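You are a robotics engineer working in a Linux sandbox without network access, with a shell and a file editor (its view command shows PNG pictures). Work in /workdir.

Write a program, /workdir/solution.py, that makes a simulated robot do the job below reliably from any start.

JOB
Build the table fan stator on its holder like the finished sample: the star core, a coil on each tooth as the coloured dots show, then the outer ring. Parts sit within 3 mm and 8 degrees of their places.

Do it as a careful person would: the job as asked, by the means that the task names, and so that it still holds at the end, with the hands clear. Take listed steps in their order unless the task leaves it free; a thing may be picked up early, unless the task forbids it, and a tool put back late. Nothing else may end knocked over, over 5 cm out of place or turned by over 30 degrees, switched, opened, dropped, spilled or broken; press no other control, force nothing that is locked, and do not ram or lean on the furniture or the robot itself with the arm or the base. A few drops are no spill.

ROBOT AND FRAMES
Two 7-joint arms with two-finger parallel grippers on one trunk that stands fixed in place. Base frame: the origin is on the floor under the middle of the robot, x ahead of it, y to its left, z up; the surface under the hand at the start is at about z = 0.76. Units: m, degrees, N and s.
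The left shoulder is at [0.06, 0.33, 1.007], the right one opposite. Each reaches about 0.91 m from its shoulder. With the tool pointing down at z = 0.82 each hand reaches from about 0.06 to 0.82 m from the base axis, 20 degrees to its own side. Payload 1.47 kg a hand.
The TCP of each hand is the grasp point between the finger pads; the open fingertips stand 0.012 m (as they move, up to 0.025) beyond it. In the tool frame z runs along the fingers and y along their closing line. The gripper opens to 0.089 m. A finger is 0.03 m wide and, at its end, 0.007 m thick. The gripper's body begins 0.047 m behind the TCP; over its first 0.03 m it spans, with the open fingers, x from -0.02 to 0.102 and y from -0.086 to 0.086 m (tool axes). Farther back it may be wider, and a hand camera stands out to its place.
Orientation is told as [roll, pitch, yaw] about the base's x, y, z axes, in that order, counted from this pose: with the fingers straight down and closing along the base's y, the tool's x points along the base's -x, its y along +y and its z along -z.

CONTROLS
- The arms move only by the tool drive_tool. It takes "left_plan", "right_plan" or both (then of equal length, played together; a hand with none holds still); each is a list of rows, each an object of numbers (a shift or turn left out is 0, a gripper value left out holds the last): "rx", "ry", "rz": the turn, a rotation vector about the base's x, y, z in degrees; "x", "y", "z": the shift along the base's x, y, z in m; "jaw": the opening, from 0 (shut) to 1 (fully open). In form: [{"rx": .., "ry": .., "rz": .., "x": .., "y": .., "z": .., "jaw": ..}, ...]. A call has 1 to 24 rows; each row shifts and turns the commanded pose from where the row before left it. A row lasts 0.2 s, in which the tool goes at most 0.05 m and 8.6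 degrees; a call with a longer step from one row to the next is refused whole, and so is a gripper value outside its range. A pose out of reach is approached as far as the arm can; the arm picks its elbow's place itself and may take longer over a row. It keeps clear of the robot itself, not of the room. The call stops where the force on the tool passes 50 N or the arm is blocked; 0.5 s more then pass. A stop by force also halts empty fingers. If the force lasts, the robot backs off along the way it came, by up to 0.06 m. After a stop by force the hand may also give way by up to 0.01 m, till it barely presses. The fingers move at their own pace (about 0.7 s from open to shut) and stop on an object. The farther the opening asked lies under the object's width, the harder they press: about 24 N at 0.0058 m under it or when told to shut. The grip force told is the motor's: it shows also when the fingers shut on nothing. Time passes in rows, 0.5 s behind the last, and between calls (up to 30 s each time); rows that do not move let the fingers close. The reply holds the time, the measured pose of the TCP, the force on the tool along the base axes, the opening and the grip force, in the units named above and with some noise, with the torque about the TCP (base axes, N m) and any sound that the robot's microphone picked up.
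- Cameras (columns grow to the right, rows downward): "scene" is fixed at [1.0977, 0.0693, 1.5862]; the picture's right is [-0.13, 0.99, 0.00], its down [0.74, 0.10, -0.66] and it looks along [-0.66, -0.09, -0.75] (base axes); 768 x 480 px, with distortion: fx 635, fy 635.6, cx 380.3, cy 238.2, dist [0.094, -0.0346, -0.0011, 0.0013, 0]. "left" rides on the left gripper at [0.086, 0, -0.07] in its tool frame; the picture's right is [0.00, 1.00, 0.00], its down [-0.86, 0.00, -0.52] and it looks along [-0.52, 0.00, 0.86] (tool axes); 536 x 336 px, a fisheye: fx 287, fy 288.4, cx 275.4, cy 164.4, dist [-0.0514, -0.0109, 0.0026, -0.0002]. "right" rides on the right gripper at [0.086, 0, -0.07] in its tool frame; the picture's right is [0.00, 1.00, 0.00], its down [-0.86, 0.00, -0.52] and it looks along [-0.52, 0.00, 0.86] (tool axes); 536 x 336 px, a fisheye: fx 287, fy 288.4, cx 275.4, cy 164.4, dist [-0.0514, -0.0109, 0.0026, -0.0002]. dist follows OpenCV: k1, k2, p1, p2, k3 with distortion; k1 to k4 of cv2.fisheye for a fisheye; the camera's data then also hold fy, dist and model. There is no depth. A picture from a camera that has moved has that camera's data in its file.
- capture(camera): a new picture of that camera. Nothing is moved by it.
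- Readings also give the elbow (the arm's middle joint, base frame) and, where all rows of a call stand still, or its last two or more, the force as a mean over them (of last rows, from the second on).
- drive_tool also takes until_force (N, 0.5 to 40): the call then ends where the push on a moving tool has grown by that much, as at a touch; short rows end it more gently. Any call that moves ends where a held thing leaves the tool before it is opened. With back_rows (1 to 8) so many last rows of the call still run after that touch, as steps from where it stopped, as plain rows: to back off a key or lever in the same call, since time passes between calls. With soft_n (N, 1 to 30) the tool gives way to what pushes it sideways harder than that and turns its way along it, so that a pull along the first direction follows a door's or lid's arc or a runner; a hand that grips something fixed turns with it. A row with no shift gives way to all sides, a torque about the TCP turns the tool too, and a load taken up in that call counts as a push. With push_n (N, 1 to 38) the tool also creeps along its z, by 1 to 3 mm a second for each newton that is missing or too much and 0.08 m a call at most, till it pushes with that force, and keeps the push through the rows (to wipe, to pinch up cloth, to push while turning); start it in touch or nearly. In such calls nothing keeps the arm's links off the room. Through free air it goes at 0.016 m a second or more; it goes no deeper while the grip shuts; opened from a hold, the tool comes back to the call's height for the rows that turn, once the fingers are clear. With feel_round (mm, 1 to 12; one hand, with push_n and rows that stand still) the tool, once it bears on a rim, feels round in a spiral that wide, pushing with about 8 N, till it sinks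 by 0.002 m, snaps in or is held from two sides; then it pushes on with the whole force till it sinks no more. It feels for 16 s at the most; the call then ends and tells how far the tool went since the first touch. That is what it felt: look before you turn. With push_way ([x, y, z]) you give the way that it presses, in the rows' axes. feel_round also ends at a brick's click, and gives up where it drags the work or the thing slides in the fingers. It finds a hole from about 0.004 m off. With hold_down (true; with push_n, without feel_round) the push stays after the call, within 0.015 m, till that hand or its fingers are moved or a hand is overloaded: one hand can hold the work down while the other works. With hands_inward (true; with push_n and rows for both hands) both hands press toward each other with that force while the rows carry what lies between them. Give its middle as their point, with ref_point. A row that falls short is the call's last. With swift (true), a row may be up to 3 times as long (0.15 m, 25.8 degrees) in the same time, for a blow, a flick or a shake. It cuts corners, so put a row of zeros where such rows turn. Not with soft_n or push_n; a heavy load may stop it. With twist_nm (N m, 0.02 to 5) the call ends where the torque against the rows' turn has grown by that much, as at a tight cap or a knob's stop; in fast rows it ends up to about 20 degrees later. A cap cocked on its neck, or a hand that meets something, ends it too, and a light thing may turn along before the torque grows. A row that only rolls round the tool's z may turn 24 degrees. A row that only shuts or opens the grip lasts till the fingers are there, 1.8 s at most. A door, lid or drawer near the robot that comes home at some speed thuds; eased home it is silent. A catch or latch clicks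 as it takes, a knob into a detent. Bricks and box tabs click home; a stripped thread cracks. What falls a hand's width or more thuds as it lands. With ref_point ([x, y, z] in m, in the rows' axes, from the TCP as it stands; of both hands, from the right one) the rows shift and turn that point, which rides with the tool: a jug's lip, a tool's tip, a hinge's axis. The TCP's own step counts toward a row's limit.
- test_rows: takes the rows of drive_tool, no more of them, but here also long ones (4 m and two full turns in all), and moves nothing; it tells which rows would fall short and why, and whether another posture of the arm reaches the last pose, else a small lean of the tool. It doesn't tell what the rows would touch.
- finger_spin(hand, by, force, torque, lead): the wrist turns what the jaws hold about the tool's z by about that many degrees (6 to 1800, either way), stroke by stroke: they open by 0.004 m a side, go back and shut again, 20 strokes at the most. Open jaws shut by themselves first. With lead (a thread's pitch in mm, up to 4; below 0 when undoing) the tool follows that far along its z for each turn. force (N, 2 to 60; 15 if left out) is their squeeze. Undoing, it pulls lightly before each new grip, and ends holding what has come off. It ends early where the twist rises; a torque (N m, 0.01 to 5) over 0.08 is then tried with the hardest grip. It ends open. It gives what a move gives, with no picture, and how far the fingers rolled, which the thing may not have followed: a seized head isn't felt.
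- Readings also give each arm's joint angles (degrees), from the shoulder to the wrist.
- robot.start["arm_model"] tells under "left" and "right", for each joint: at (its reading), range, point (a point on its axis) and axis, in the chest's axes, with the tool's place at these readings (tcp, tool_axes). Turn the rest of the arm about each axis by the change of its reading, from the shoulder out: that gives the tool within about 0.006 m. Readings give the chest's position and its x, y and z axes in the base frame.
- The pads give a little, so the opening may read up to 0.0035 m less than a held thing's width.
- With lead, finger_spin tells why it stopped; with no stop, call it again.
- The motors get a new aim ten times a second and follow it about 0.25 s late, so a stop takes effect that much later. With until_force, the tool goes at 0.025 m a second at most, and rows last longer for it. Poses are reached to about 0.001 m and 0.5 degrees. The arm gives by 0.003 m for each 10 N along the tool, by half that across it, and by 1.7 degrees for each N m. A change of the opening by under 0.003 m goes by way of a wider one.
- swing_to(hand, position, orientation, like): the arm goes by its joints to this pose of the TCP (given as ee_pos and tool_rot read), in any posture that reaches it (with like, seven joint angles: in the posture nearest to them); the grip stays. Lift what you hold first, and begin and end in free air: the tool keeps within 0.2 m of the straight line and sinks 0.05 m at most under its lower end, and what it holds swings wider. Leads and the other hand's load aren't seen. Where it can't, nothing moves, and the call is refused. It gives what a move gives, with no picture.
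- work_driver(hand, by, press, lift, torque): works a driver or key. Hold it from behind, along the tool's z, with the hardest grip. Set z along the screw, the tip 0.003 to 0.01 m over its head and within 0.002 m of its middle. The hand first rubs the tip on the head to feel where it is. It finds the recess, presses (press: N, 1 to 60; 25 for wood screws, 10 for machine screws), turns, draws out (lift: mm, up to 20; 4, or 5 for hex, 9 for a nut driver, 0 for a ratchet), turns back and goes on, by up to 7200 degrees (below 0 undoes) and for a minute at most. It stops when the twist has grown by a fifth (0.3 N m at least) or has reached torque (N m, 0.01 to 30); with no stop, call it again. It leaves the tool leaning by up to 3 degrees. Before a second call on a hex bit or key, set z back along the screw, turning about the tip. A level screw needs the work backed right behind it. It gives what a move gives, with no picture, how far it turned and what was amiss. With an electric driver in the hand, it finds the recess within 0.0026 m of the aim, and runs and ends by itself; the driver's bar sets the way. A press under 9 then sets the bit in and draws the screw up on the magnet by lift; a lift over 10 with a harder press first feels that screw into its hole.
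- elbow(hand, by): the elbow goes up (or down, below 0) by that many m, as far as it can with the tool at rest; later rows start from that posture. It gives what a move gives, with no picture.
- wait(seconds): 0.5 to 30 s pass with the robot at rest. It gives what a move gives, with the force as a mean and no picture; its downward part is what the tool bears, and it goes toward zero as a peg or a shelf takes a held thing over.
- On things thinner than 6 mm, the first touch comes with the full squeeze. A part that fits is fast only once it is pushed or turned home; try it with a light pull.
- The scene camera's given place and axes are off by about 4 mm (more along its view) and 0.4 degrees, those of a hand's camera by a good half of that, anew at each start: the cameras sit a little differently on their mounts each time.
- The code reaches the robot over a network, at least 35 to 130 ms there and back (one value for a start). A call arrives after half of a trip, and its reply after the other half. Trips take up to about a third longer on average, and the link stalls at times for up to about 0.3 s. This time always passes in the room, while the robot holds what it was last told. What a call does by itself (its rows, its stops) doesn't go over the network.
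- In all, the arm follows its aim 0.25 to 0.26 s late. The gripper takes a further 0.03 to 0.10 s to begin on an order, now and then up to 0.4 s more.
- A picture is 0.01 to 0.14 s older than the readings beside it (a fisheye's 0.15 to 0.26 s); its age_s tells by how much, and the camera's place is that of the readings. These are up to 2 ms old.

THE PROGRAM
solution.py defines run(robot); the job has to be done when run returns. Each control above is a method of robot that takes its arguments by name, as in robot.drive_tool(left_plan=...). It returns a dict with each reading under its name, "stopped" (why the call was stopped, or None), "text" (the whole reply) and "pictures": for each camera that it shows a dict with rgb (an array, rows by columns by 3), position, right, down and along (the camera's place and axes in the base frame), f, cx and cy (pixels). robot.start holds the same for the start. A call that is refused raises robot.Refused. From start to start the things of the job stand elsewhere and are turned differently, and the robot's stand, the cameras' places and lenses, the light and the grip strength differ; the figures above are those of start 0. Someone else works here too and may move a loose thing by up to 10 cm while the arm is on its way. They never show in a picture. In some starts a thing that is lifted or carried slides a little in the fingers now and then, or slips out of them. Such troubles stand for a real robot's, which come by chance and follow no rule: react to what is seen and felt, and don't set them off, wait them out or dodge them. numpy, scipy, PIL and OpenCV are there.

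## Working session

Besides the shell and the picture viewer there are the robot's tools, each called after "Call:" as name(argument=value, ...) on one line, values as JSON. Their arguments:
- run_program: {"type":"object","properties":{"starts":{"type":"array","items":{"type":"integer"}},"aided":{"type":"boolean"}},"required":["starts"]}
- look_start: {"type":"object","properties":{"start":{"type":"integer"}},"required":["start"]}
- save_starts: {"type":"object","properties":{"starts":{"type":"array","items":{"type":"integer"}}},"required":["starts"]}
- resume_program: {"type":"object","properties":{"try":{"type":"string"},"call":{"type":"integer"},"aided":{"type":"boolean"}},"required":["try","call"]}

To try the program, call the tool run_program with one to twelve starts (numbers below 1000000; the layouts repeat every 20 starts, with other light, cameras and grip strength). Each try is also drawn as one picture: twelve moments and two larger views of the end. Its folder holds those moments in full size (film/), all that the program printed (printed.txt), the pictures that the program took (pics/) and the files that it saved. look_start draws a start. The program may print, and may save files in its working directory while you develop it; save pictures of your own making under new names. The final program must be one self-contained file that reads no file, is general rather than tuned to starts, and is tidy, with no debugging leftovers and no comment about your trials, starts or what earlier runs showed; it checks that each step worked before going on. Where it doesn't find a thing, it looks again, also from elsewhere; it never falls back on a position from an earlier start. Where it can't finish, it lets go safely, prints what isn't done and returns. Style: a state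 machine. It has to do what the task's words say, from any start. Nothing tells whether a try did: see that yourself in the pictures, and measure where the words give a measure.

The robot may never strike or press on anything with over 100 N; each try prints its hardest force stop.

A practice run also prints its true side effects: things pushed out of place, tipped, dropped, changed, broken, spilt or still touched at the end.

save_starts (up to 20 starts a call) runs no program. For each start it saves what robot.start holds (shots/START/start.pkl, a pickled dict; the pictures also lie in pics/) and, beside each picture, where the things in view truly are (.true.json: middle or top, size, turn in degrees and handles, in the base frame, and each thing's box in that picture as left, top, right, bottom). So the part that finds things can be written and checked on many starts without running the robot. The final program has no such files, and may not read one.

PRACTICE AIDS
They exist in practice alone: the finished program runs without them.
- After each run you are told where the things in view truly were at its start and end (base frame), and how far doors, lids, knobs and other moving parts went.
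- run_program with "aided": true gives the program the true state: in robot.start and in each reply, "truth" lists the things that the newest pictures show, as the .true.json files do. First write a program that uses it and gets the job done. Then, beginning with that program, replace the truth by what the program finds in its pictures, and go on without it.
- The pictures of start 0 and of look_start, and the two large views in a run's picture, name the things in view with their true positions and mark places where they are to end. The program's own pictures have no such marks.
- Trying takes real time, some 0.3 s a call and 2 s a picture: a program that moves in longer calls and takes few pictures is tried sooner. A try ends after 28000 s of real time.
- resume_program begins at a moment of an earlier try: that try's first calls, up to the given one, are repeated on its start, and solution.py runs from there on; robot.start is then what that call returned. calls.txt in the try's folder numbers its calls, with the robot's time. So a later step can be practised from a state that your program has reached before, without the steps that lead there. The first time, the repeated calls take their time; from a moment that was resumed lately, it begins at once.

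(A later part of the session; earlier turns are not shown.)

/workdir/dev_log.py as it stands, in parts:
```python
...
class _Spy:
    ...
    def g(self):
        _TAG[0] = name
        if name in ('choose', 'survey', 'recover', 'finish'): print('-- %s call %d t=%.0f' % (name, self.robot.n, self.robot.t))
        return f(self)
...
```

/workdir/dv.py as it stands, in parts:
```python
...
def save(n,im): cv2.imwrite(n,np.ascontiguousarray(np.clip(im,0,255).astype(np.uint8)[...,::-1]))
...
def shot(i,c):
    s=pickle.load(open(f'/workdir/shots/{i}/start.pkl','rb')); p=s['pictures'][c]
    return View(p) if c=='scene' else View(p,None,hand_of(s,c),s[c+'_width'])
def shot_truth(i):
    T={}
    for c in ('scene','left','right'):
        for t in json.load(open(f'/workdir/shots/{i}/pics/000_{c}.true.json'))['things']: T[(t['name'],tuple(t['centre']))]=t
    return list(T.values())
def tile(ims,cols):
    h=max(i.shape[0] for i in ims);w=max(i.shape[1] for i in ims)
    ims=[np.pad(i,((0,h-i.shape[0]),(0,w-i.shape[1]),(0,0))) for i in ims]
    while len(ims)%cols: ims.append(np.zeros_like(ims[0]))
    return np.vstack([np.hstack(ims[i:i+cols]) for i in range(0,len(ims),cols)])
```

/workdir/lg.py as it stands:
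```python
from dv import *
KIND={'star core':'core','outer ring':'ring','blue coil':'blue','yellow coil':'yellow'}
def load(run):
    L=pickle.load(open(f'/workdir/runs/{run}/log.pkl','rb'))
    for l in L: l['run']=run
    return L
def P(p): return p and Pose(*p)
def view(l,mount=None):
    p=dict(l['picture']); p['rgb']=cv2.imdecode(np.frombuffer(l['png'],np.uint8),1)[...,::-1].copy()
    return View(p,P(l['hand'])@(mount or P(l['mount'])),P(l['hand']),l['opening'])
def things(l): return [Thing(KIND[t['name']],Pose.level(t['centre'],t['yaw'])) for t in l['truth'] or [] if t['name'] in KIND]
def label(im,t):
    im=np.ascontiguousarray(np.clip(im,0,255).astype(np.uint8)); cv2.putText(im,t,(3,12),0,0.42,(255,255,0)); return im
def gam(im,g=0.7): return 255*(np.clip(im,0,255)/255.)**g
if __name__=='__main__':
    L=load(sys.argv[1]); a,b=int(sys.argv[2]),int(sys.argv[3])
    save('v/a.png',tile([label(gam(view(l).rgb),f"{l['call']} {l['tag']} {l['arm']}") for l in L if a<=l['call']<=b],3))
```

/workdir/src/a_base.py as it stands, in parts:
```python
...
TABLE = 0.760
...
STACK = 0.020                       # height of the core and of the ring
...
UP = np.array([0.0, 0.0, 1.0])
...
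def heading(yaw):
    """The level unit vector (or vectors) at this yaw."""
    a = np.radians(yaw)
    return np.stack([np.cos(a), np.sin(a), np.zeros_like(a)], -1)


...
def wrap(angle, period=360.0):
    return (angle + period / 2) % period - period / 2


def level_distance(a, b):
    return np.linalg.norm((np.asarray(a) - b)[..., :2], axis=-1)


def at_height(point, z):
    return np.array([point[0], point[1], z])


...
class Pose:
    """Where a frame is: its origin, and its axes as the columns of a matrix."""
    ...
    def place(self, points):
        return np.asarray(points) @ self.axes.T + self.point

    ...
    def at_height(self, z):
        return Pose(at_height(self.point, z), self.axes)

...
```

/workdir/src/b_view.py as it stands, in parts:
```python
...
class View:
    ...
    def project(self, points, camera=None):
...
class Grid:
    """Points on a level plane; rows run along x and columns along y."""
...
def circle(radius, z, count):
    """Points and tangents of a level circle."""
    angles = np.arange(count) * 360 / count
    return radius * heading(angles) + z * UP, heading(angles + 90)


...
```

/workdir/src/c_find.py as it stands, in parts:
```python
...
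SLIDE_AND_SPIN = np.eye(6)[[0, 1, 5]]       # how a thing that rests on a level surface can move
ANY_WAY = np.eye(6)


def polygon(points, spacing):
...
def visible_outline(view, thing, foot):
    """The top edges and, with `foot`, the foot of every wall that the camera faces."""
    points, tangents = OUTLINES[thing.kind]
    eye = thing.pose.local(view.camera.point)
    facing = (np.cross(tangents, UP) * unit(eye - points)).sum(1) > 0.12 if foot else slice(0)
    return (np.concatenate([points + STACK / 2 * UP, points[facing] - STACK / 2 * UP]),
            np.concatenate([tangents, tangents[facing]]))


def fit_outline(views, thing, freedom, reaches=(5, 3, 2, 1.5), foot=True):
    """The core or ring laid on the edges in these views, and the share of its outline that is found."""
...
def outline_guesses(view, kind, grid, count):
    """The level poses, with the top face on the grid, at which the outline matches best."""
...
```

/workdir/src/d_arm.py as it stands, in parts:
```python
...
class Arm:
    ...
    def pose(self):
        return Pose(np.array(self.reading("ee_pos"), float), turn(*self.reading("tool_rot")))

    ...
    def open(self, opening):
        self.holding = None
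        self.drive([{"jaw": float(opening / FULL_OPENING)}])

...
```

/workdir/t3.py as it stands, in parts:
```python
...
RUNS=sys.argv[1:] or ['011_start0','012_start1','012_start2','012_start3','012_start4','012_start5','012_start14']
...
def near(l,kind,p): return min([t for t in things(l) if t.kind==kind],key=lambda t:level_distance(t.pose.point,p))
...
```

```bash
cd /workdir && python3 t6.py && sed -i 's/^CORE_BORE, CORE_HUB, CORE_SHOULDER, CORE_TIP = .*/CORE_BORE, CORE_HUB, CORE_SHOULDER, CORE_TIP = 0.0228, 0.030, 0.0343, 0.052/; s/^RING_BORE, RING_RADIUS = .*/RING_BORE, RING_RADIUS = 0.053, 0.0607/' src/a_base.py && python3 - <<'E'
import re
p='/workdir/src/c_find.py'; s=open(p).read()
s=s.replace("points + STACK / 2 * UP, points[facing]","points + (STACK / 2 - BEVEL) * UP, points[facing]")
s=s.replace("ANY_WAY = np.eye(6)\n","ANY_WAY = np.eye(6)\nBEVEL = 0.0005                              # a top edge shows this far under the top face\n")
open(p,'w').write(s)
E
python3 t6.py; python3 t5.py
```

```text
core (np.str_('bore'), 'foot') 225 [None, None, None, None, -0.82, -0.62, -0.87]
core (np.str_('bore'), 'top') 505 [None, -1.08, -1.18, -0.83, -0.67, -0.47, -0.49]
core (np.str_('shoulder front'), 'foot') 26 [None, None, None, None, 0.4, None, None]
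core (np.str_('shoulder front'), 'top') 203 [-0.2, 0.0, 0.27, 0.44, 0.54, 0.54, None]
core (np.str_('shoulder side'), 'foot') 92 [None, None, None, None, 0.21, 0.1, None]
core (np.str_('shoulder side'), 'top') 420 [-0.38, -0.22, -0.09, 0.09, 0.32, 0.42, None]
core (np.str_('tip'), 'foot') 36 [None, None, None, None, 0.49, None, None]
core (np.str_('tip'), 'top') 283 [-0.28, -0.21, 0.05, 0.41, 0.33, None, None]
core (np.str_('tooth side'), 'foot') 480 [None, None, None, None, 0.24, 0.04, None]
core (np.str_('tooth side'), 'top') 1156 [-0.41, -0.4, -0.15, 0.12, 0.27, 0.34, 0.53]
ring (np.str_('inner'), 'foot') 636 [None, None, None, None, -0.63, -1.04, -1.21]
ring (np.str_('inner'), 'top') 1028 [None, -0.95, -1.23, -1.12, -0.9, -1.22, 0.4]
ring (np.str_('outer'), 'foot') 135 [None, None, None, None, 0.39, None, None]
ring (np.str_('outer'), 'top') 1127 [-0.53, -0.09, 0.12, 0.19, 0.12, None, None]
core (np.str_('bore'), 'foot') 227 [None, None, None, None, -0.05, 0.13, -0.04]
core (np.str_('bore'), 'top') 515 [None, -0.32, -0.43, -0.05, 0.14, 0.33, 0.3]
core (np.str_('shoulder front'), 'foot') 26 [None, None, None, None, 0.4, None, None]
core (np.str_('shoulder front'), 'top') 203 [-0.2, 0.0, 0.27, 0.44, 0.54, 0.54, None]
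core (np.str_('shoulder side'), 'foot') 92 [None, None, None, None, 0.21, 0.1, None]
core (np.str_('shoulder side'), 'top') 420 [-0.38, -0.22, -0.09, 0.09, 0.32, 0.42, None]
core (np.str_('tip'), 'foot') 37 [None, None, None, None, 0.2, None, None]
core (np.str_('tip'), 'top') 284 [-0.58, -0.43, -0.25, 0.1, 0.15, None, None]
core (np.str_('tooth side'), 'foot') 483 [None, None, None, None, 0.23, 0.04, None]
core (np.str_('tooth side'), 'top') 1143 [-0.4, -0.41, -0.18, 0.12, 0.25, 0.33, 0.51]
ring (np.str_('inner'), 'foot') 662 [None, None, None, None, 0.32, -0.07, -0.2]
ring (np.str_('inner'), 'top') 1246 [None, -0.42, -0.54, -0.39, -0.55, -0.39, -0.35]
ring (np.str_('outer'), 'foot') 130 [None, None, None, None, 0.18, None, None]
ring (np.str_('outer'), 'top') 1130 [-0.72, -0.31, -0.08, -0.01, 0.01, None, None]
core held 7 mean [-0.45  0.13  0.81  0.06  0.28  0.79  0.03] sd [0.39 0.15 0.44 0.22 0.17 0.04 0.  ] 
     min [-1.26 -0.12  0.08 -0.23  0.09  0.74  0.02] max [-0.03  0.31  1.4   0.44  0.58  0.84  0.03]
core high 8 mean [-0.11  0.01 -0.   -0.04  0.    0.79  0.13] sd [0.4  0.36 0.   0.34 0.   0.03 0.01] 
     min [-0.68 -0.47 -0.   -0.54  0.    0.73  0.12] max [0.39 0.67 0.   0.48 0.   0.83 0.15]
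core low 8 mean [-0.1   0.02 -0.   -0.14  0.    0.78  0.13] sd [0.35 0.27 0.   0.29 0.   0.04 0.  ] 
     min [-0.59 -0.36 -0.   -0.5   0.    0.71  0.12] max [0.39 0.51 0.   0.44 0.   0.85 0.13]
core seated 7 mean [-0.6   0.17  1.11  0.07  0.27  0.82  0.03] sd [0.22 0.36 0.16 0.18 0.09 0.02 0.  ] 
     min [-1.08 -0.57  0.91 -0.14  0.1   0.8   0.02] max [-0.29  0.63  1.42  0.47  0.37  0.85  0.03]
ring held 18 mean [-0.42  0.06  0.58 -0.62  0.16  0.84  0.03] sd [0.3  0.36 0.44 0.32 0.32 0.07 0.  ] 
     min [-1.17 -0.72 -0.27 -1.12 -0.57  0.69  0.02] max [0.05 0.72 1.18 0.25 0.7  0.93 0.03]
ring high 7 mean [-0.11  0.01 -0.    0.02  0.    0.72  0.13] sd [0.25 0.25 0.   1.07 0.   0.02 0.  ] 
     min [-0.38 -0.42 -0.   -1.97  0.    0.69  0.12] max [0.36 0.43 0.   1.98 0.   0.75 0.13]
ring low 7 mean [-0.15 -0.06 -0.    0.41  0.    0.69  0.13] sd [0.2  0.32 0.   1.47 0.   0.04 0.  ] 
     min [-0.45 -0.42 -0.   -1.82  0.    0.64  0.12] max [0.07 0.29 0.   2.34 0.   0.76 0.14]
ring seated 6 mean [-0.67 -0.28  1.08 -0.12  0.31  0.84  0.02] sd [0.39 0.19 0.48 0.47 0.74 0.04 0.  ] 
     min [-1.31 -0.62  0.25 -0.72 -1.22  0.79  0.02] max [-0.15 -0.09  1.66  0.77  0.97  0.92  0.02]
```

```bash
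cd /workdir && cat > t7.py <<'E'
from t3 import *
ims=[]
def draw(v,t,k=2.2):
    im=gam(cv2.resize(v.balanced*1.2,None,fx=k,fy=k,interpolation=cv2.INTER_CUBIC)).astype(np.uint8)
    for u in (v.project(t.pose.place(visible_outline(v,t,True)[0]))+0.5)*k-0.5: cv2.circle(im,tuple((u*16).astype(int)),10,(255,0,0),-1,cv2.LINE_AA,4)
    c=np.clip((v.project(t.pose.point)*k).astype(int)-300,0,[im.shape[1]-600,im.shape[0]-600]); return im[c[1]:c[1]+600,c[0]:c[0]+600]
for run in RUNS:
    for l in load(run):
        m=l['move']
        if not m or m['kind']!='ring' or l['tag']!='approach': continue
        v=view(l); kind='ring'; g=near(l,kind,m['start'][0])
        G=outline_guesses(v,kind,Grid(g.pose.point[:2],0.13,0.0015,TABLE+STACK),1)
        t,s=fit_outline([v],G[0],SLIDE_AND_SPIN)
        t2,s2=fit_outline([v],t,SLIDE_AND_SPIN,reaches=(3,2,2,1.5,1.5))
        t3,s3=fit_outline([v],g,SLIDE_AND_SPIN,reaches=(3,2,2,1.5,1.5))
        e=[wrap(x.pose.yaw-g.pose.yaw,45) for x in (G[0],t,t2,t3)]
        print(run,l['call'],np.round(e,1),round(s,2),round(s2,2),round(s3,2))
        if abs(e[1])>1.5: ims.append(label(draw(v,t),str(np.round(e,1))))
save('v/a.png',tile(ims[:6],3))
E
python3 t7.py
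```

```text
011_start0 286 [-1.  -0.1 -0.2 -0.2] 0.69 0.67 0.68
011_start0 289 [-1.   1.6  1.5  1.5] 0.64 0.64 0.65
012_start1 244 [ 3.  -0.1 -0.2 -0.2] 0.75 0.76 0.77
012_start1 247 [ 0.  -0.4 -0.2 -0.3] 0.76 0.74 0.8
012_start2 253 [ 1.   2.   2.1 -0.9] 0.72 0.73 0.79
012_start2 256 [1.  2.3 2.3 0. ] 0.74 0.74 0.74
012_start2 278 [ 1.   0.  -0.4 -1.3] 0.74 0.72 0.78
012_start2 281 [ 1.  -0.8 -1.1 -1. ] 0.67 0.78 0.77
012_start3 241 [ 2.  -0.1 -0.4 -0.4] 0.75 0.74 0.74
012_start3 244 [ 2.  -0.1 -0.4 -0.5] 0.64 0.65 0.65
012_start4 244 [2.  0.4 0.9 0.9] 0.69 0.72 0.7
012_start4 247 [5.  2.1 1.3 0.1] 0.68 0.68 0.68
012_start5 258 [ 0.  -2.  -2.2 -2.2] 0.73 0.74 0.73
012_start5 261 [ 3.  -1.8 -2.5 -2.5] 0.66 0.71 0.7
```

View /workdir/v/a.png

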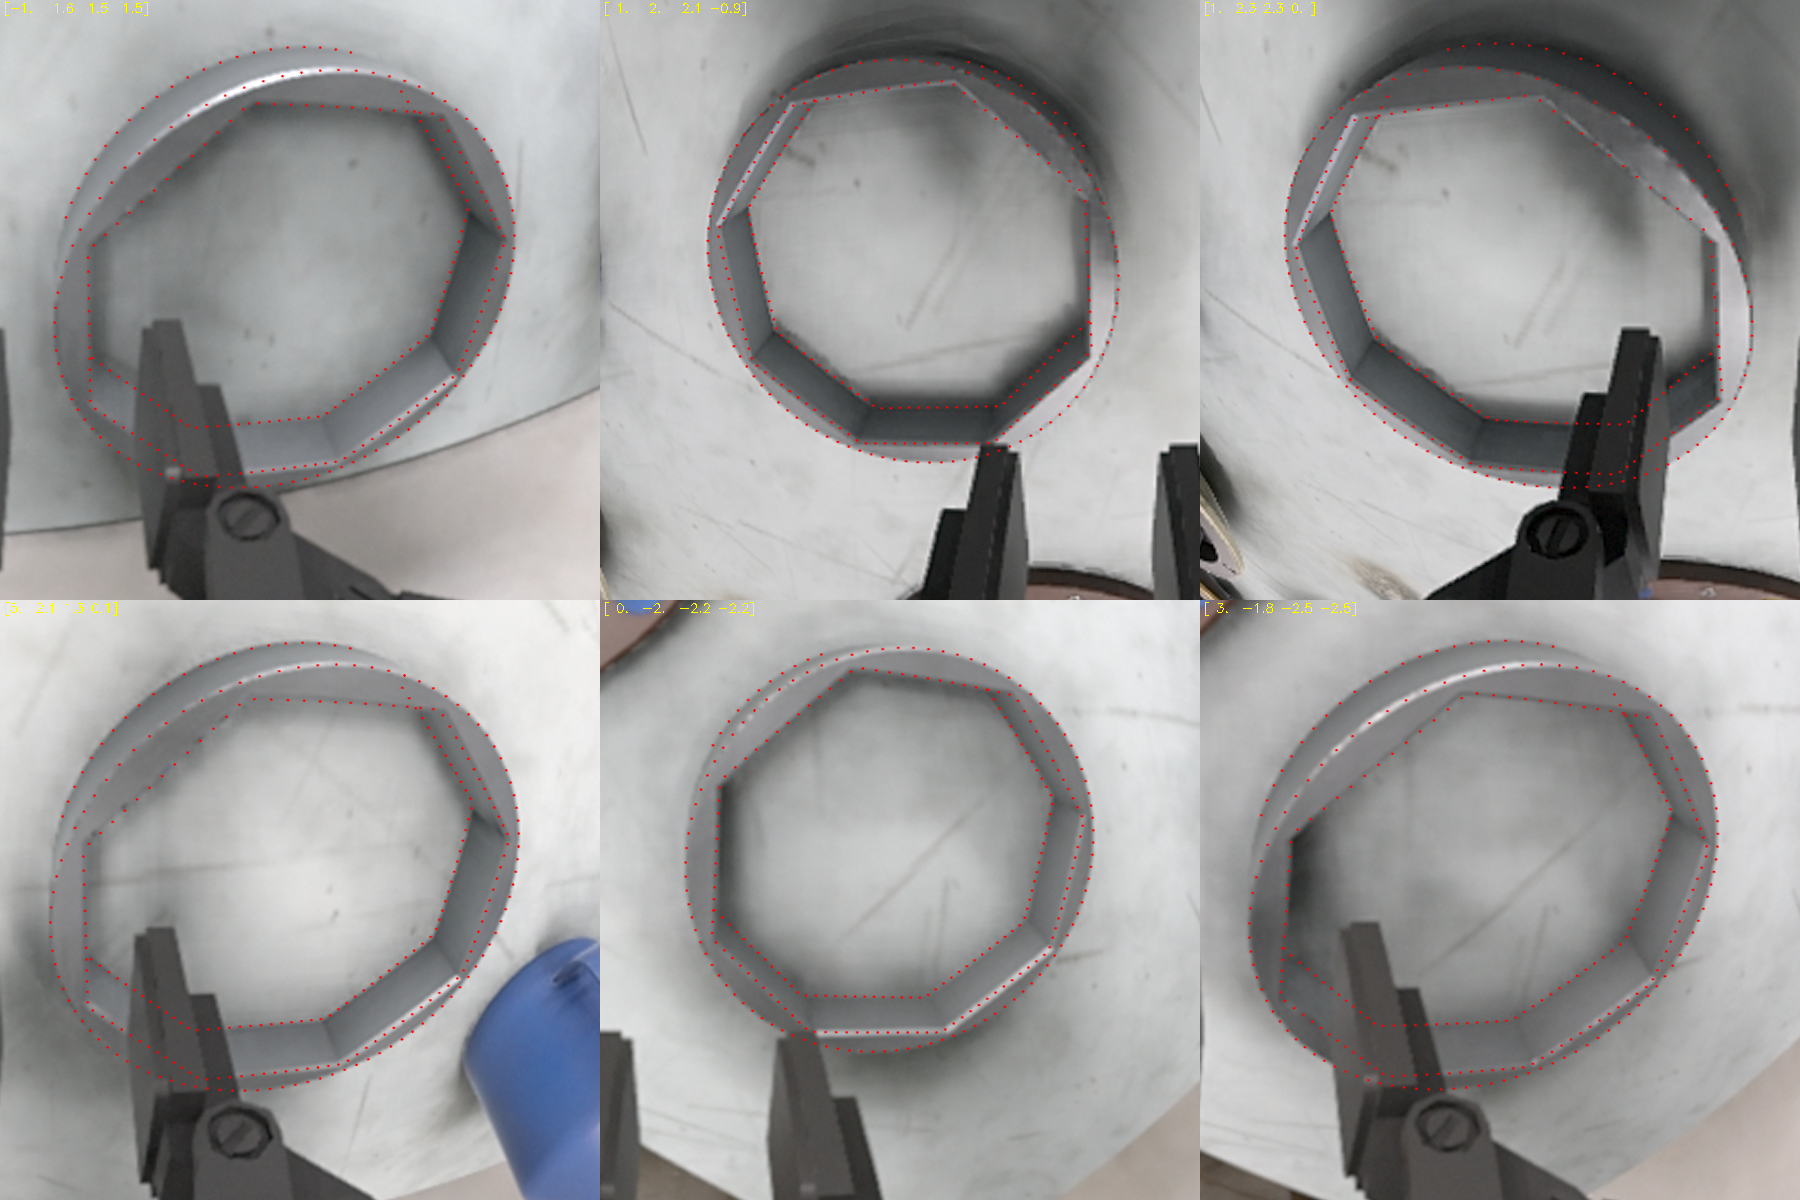

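```bash
cd /workdir && cat > t8.py <<'E'
from t3 import *
ims=[]
for run in RUNS[:6]:
    L=load(run)
    for l in L:
        if l['tag']=='calibrate' and l['hand'][0][2]>1.0: ims.append(label(gam(view(l).rgb),f"{run} {l['call']} {l['arm']}"))
save('v/a.png',tile(ims,4))
s=pickle.load(open('shots/0/start.pkl','rb')); print(s['arm_model']['left']); print(s.keys())
for i in range(20):
    T=shot_truth(i); H=np.array([t for t in T if 'sample' in t['name']][0]['centre'])-[0.034,0.325,0]
    print(i,H[:2],len(T),[ (t['name'][:4],(np.array(t['centre'])-H)[:2].round(2).tolist()) for t in T if 'core' in t['name'] or 'ring' in t['name'] or 'can' in t['name']])
E
python3 t8.py; grep -h test_rows -A3 runs/00*/printed.txt | head -20; grep -l test_rows runs/*/solution.py
```

```text
{'at': [39.06, -15.51, -14.51, 124.23, -4.07, 70.86, -153.58], 'range': [[-175.0, 175.0], [-116.0, 118.0], [-175.0, 175.0], [-3.0, 181.0], [-175.0, 175.0], [-95.0, 178.0], [-175.0, 175.0]], 'point': [[0.06, 0.33, 0.0], [0.06, 0.33, 0.0], [-0.0008, 0.3794, 0.2823], [0.0455, 0.3587, 0.2959], [0.3605, 0.2086, 0.2566], [0.3605, 0.2086, 0.2566], [0.4285, 0.1748, 0.1596]], 'axis': [[0.0, 0.0, -1.0], [0.6302, 0.7764, 0.0], [0.2077, -0.1686, -0.9636], [0.4226, 0.9038, -0.067], [-0.8462, 0.42, 0.3279], [0.4445, 0.8958, 0.0], [0.0001, 0.0, 1.0]], 'slides': [False, False, False, False, False, False, False], 'tcp': [0.4285, 0.1748, 0.0098], 'tool_axes': [[-1.0, -0.0004, 0.0001], [-0.0004, 1.0, 0.0], [-0.0001, 0.0, -1.0]]}
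dict_keys(['stopped', 'text', 'time_s', 'left_ee_pos', 'left_tool_rot', 'left_wrist_force', 'left_torque', 'left_width', 'left_gripper_force', 'left_joint angles', 'left_elbow', 'right_ee_pos', 'right_tool_rot', 'right_wrist_force', 'right_torque', 'right_width', 'right_gripper_force', 'right_joint angles', 'right_elbow', 'chest position', 'chest axes', 'pictures', 'arm_model'])
0 [ 0.581 -0.003] 12 [('star', [0.02, 0.16]), ('oute', [0.01, -0.3]), ('oil ', [0.17, -0.29])]
1 [0.59 0.  ] 11 [('star', [-0.0, 0.18]), ('oute', [0.03, -0.18])]
2 [0.59 0.05] 12 [('star', [-0.02, 0.18]), ('oute', [-0.01, -0.22]), ('oil ', [0.17, -0.29])]
3 [ 0.59 -0.05] 11 [('star', [0.1, 0.1]), ('oute', [-0.01, -0.19])]
4 [0.44 0.05] 16 [('star', [0.04, 0.16]), ('oute', [0.03, -0.19]), ('oil ', [0.17, -0.29])]
5 [ 0.59 -0.05] 14 [('star', [0.05, 0.17]), ('oute', [-0.01, -0.17]), ('oil ', [0.17, -0.29])]
6 [0.59 0.1 ] 15 [('star', [0.03, 0.16]), ('oute', [0.01, -0.16]), ('oil ', [0.17, -0.29])]
7 [ 0.49 -0.05] 12 [('star', [-0.06, 0.16]), ('oute', [0.0, -0.18]), ('oil ', [0.17, -0.29])]
8 [ 0.54 -0.1 ] 13 [('star', [-0.01, 0.16]), ('oute', [-0.02, -0.19]), ('oil ', [0.17, -0.29])]
9 [0.44 0.1 ] 16 [('star', [0.04, 0.16]), ('oute', [-0.02, -0.2]), ('oil ', [0.17, -0.29])]
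10 [ 0.59 -0.05] 11 [('star', [0.02, 0.18]), ('oute', [-0.01, -0.18])]
11 [ 0.49 -0.05] 12 [('star', [0.1, 0.08]), ('oute', [-0.01, -0.22]), ('oil ', [0.17, -0.29])]
12 [0.545 0.107] 14 [('star', [0.01, 0.17]), ('oute', [-0.02, -0.19]), ('oil ', [0.16, -0.3])]
13 [0.44 0.  ] 16 [('star', [0.06, 0.18]), ('oute', [0.03, -0.23]), ('oil ', [0.17, -0.29])]
14 [ 0.64 -0.1 ] 11 [('star', [0.05, 0.14]), ('oute', [0.01, -0.21])]
15 [0.59 0.1 ] 11 [('star', [0.03, 0.17]), ('oute', [0.02, -0.21])]
16 [0.59 0.05] 11 [('star', [0.05, 0.17]), ('oute', [-0.01, -0.22])]
17 [0.49 0.05] 14 [('star', [0.05, 0.16]), ('oute', [-0.01, -0.19]), ('oil ', [0.17, -0.29])]
18 [ 0.589 -0.056] 12 [('star', [0.05, 0.17]), ('oute', [0.0, -0.17]), ('oil ', [0.17, -0.28])]
19 [ 0.44 -0.05] 15 [('star', [0.05, 0.13]), ('oute', [0.03, -0.19]), ('oil ', [0.17, -0.29])]
runs/004_start0/solution.py
runs/009_start0/solution.py
runs/011_start0/solution.py
runs/012_start1/solution.py
runs/012_start14/solution.py
runs/012_start2/solution.py
runs/012_start3/solution.py
runs/012_start4/solution.py
runs/012_start5/solution.py
```

View /workdir/v/a.png

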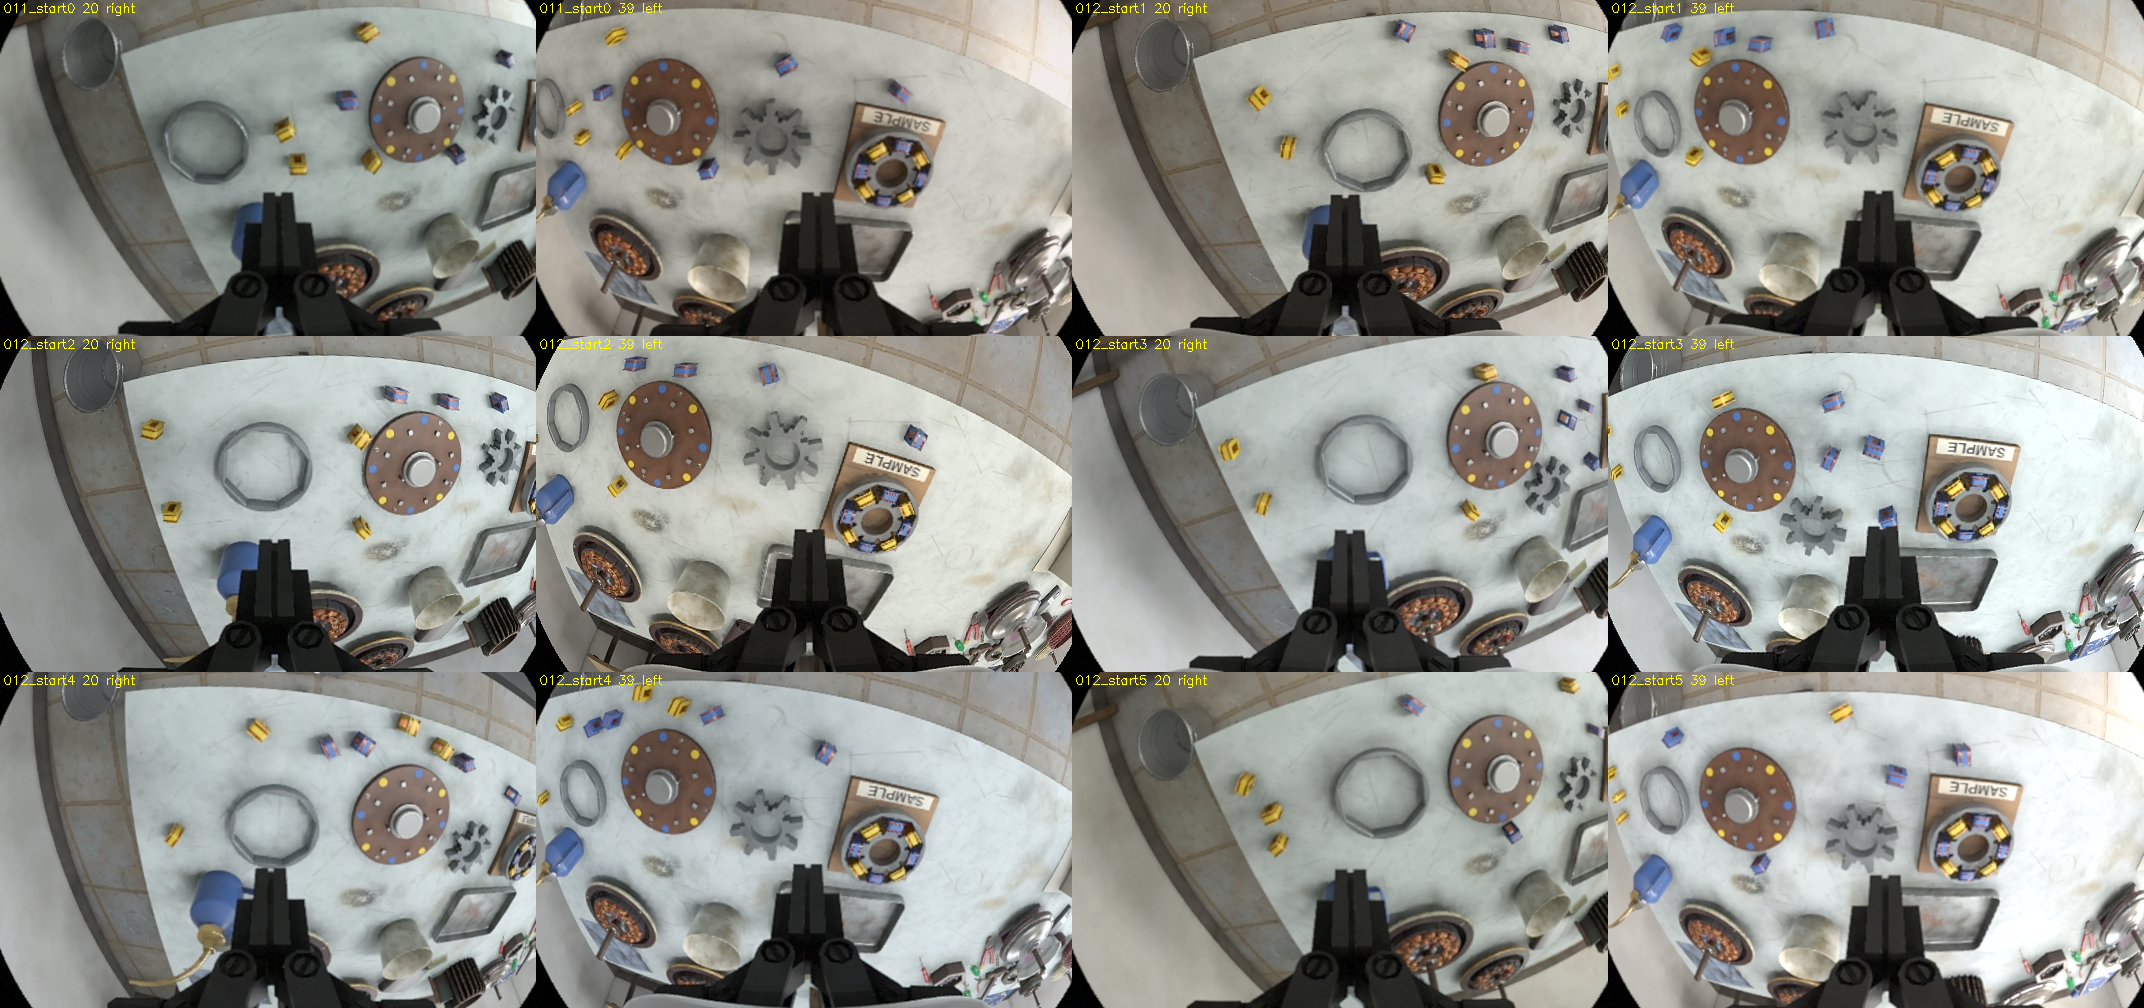

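```bash
cd /workdir && cat > t9.py <<'E'
from t3 import *
T=shot_truth(0); print([t for t in T if 'can' in t['name'] or 'sample' in t['name']])
L=load('012_start4'); v=view([l for l in L if l['call']==20][0]); H=P(L[5]['holder']).point
ims=[]
for run,call in (('012_start4',20),('012_start4',39),('011_start0',39)):
    L=load(run); l=[l for l in L if l['call']==call][0]; v=view(l); H=P(l['holder']).point; c=at_height(H+(0.156,-0.266,0),0)
    k=5; im=gam(cv2.resize(v.rgb,None,fx=k,fy=k,interpolation=cv2.INTER_CUBIC)).astype(np.uint8)
    for r,z in ((0.035,0.76),(0.035,0.84),(0.015,0.89)):
        for u in (v.project(circle(r,z,40)[0]+c)+0.5)*k: cv2.circle(im,tuple(u.astype(int)),2,(255,0,0),-1)
    u=np.clip((v.project(c+0.82*UP)*k).astype(int)-300,0,[im.shape[1]-600,im.shape[0]-600]); ims.append(im[u[1]:u[1]+600,u[0]:u[0]+600])
v=shot(4,'scene'); H=np.array([0.44,0.05,0]); c=H+(0.156,-0.266,0); k=3; im=gam(cv2.resize(v.rgb,None,fx=k,fy=k,interpolation=cv2.INTER_CUBIC)).astype(np.uint8)
for r,z in ((0.035,0.76),(0.035,0.84),(0.015,0.89)):
    for u in (v.project(circle(r,z,40)[0]+c)+0.5)*k: cv2.circle(im,tuple(u.astype(int)),2,(255,0,0),-1)
u=np.clip((v.project(c+0.82*UP)*k).astype(int)-300,0,[im.shape[1]-600,im.shape[0]-600]); ims.append(im[u[1]:u[1]+600,u[0]:u[0]+600])
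save('v/a.png',tile(ims,4))
for i in range(20):
    T=shot_truth(i); H=np.array([t for t in T if 'sample' in t['name']][0]['centre'])-[0.034,0.325,0]
    s=pickle.load(open(f'shots/{i}/start.pkl','rb')); chest=Pose(np.array(s['chest position']),np.array(s['chest axes']).T)
    sh=[chest.place(s['arm_model'][n]['point'][0]) for n in('right','left')]
    C=np.array([t['centre'] for t in T if 'coil' in t['name']])-H
    print(i,sh[1].round(3),[round(float(min(level_distance(H+0.0745*heading(45.*k),x) for x in sh)),3) for k in (0,1,7)],'coil x',C[:,0].min().round(2),C[:,0].max().round(2),'y',C[:,1].min().round(2),C[:,1].max().round(2),'r',np.hypot(C[:,0],C[:,1]).min().round(3),'can',level_distance(C,np.array([0.156,-0.266,0])).min().round(3),'reach',np.minimum(*[level_distance(C+H,x) for x in sh]).max().round(3))
E
python3 t9.py
```

```text
[{'name': 'finished sample stator', 'centre': [0.615, 0.322, 0.79], 'size': [0.122, 0.122, 0.033], 'yaw': -90.0, 'tilt': 0, 'foot_top_z': [0.774, 0.807], 'box': [487, 160, 527, 213]}, {'name': 'oil can', 'centre': [0.755, -0.29, 0.853], 'size': [0.186, 0.078, 0.186], 'yaw': 110.0, 'tilt': 0, 'foot_top_z': [0.76, 0.946], 'handles': [[0.724, -0.204, 0.819]], 'box': [156, 223, 271, 333]}]
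0 [0.06  0.33  1.007] [0.679, 0.639, 0.636] coil x -0.11 0.08 y -0.2 0.31 r 0.106 can 0.126 reach 0.655
1 [0.06  0.33  1.007] [0.689, 0.645, 0.645] coil x -0.13 0.08 y -0.31 0.12 r 0.106 can 0.156 reach 0.653
2 [0.06  0.33  1.007] [0.666, 0.626, 0.668] coil x -0.11 0.09 y -0.36 0.34 r 0.107 can 0.143 reach 0.693
3 [0.06  0.33  1.007] [0.666, 0.669, 0.625] coil x -0.1 0.1 y -0.36 0.22 r 0.1 can 0.166 reach 0.67
4 [0.06  0.33  1.007] [0.534, 0.489, 0.542] coil x -0.14 0.05 y -0.33 0.22 r 0.119 can 0.121 reach 0.434
5 [0.06  0.33  1.007] [0.666, 0.668, 0.625] coil x -0.12 0.1 y -0.34 0.29 r 0.1 can 0.144 reach 0.695
6 [0.06  0.33  1.007] [0.647, 0.609, 0.648] coil x -0.12 0.1 y -0.26 0.31 r 0.113 can 0.139 reach 0.694
7 [0.06  0.33  1.007] [0.577, 0.583, 0.533] coil x -0.11 0.08 y -0.29 0.3 r 0.119 can 0.133 reach 0.588
8 [0.06  0.33  1.007] [0.6, 0.603, 0.561] coil x -0.11 0.1 y -0.37 0.32 r 0.095 can 0.148 reach 0.625
9 [0.06  0.33  1.007] [0.51, 0.468, 0.517] coil x -0.12 -0.03 y -0.33 0.34 r 0.111 can 0.225 reach 0.478
10 [0.06  0.33  1.007] [0.666, 0.669, 0.625] coil x -0.12 0.04 y -0.36 0.36 r 0.127 can 0.154 reach 0.572
11 [0.06  0.33  1.007] [0.577, 0.583, 0.534] coil x -0.14 0.09 y -0.36 0.28 r 0.11 can 0.191 reach 0.553
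12 [0.06  0.33  1.007] [0.602, 0.564, 0.604] coil x -0.13 -0.0 y -0.31 0.34 r 0.114 can 0.167 reach 0.496
13 [0.06  0.33  1.007] [0.562, 0.514, 0.514] coil x -0.11 0.09 y -0.35 0.18 r 0.107 can 0.197 reach 0.527
14 [0.06  0.33  1.007] [0.694, 0.693, 0.657] coil x -0.13 -0.07 y -0.31 0.35 r 0.124 can 0.24 reach 0.588
15 [0.06  0.33  1.007] [0.647, 0.609, 0.648] coil x -0.11 0.1 y -0.27 0.3 r 0.108 can 0.183 reach 0.7
16 [0.06  0.33  1.007] [0.666, 0.625, 0.668] coil x -0.11 0.02 y -0.36 0.33 r 0.114 can 0.161 reach 0.552
17 [0.06  0.33  1.007] [0.577, 0.534, 0.583] coil x -0.12 0.07 y -0.34 0.33 r 0.103 can 0.132 reach 0.543
18 [0.06  0.33  1.007] [0.663, 0.667, 0.622] coil x -0.13 0.1 y -0.28 0.23 r 0.112 can 0.204 reach 0.664
19 [0.06  0.33  1.007] [0.534, 0.543, 0.489] coil x -0.11 -0.05 y -0.33 0.34 r 0.149 can 0.271 reach 0.405
```

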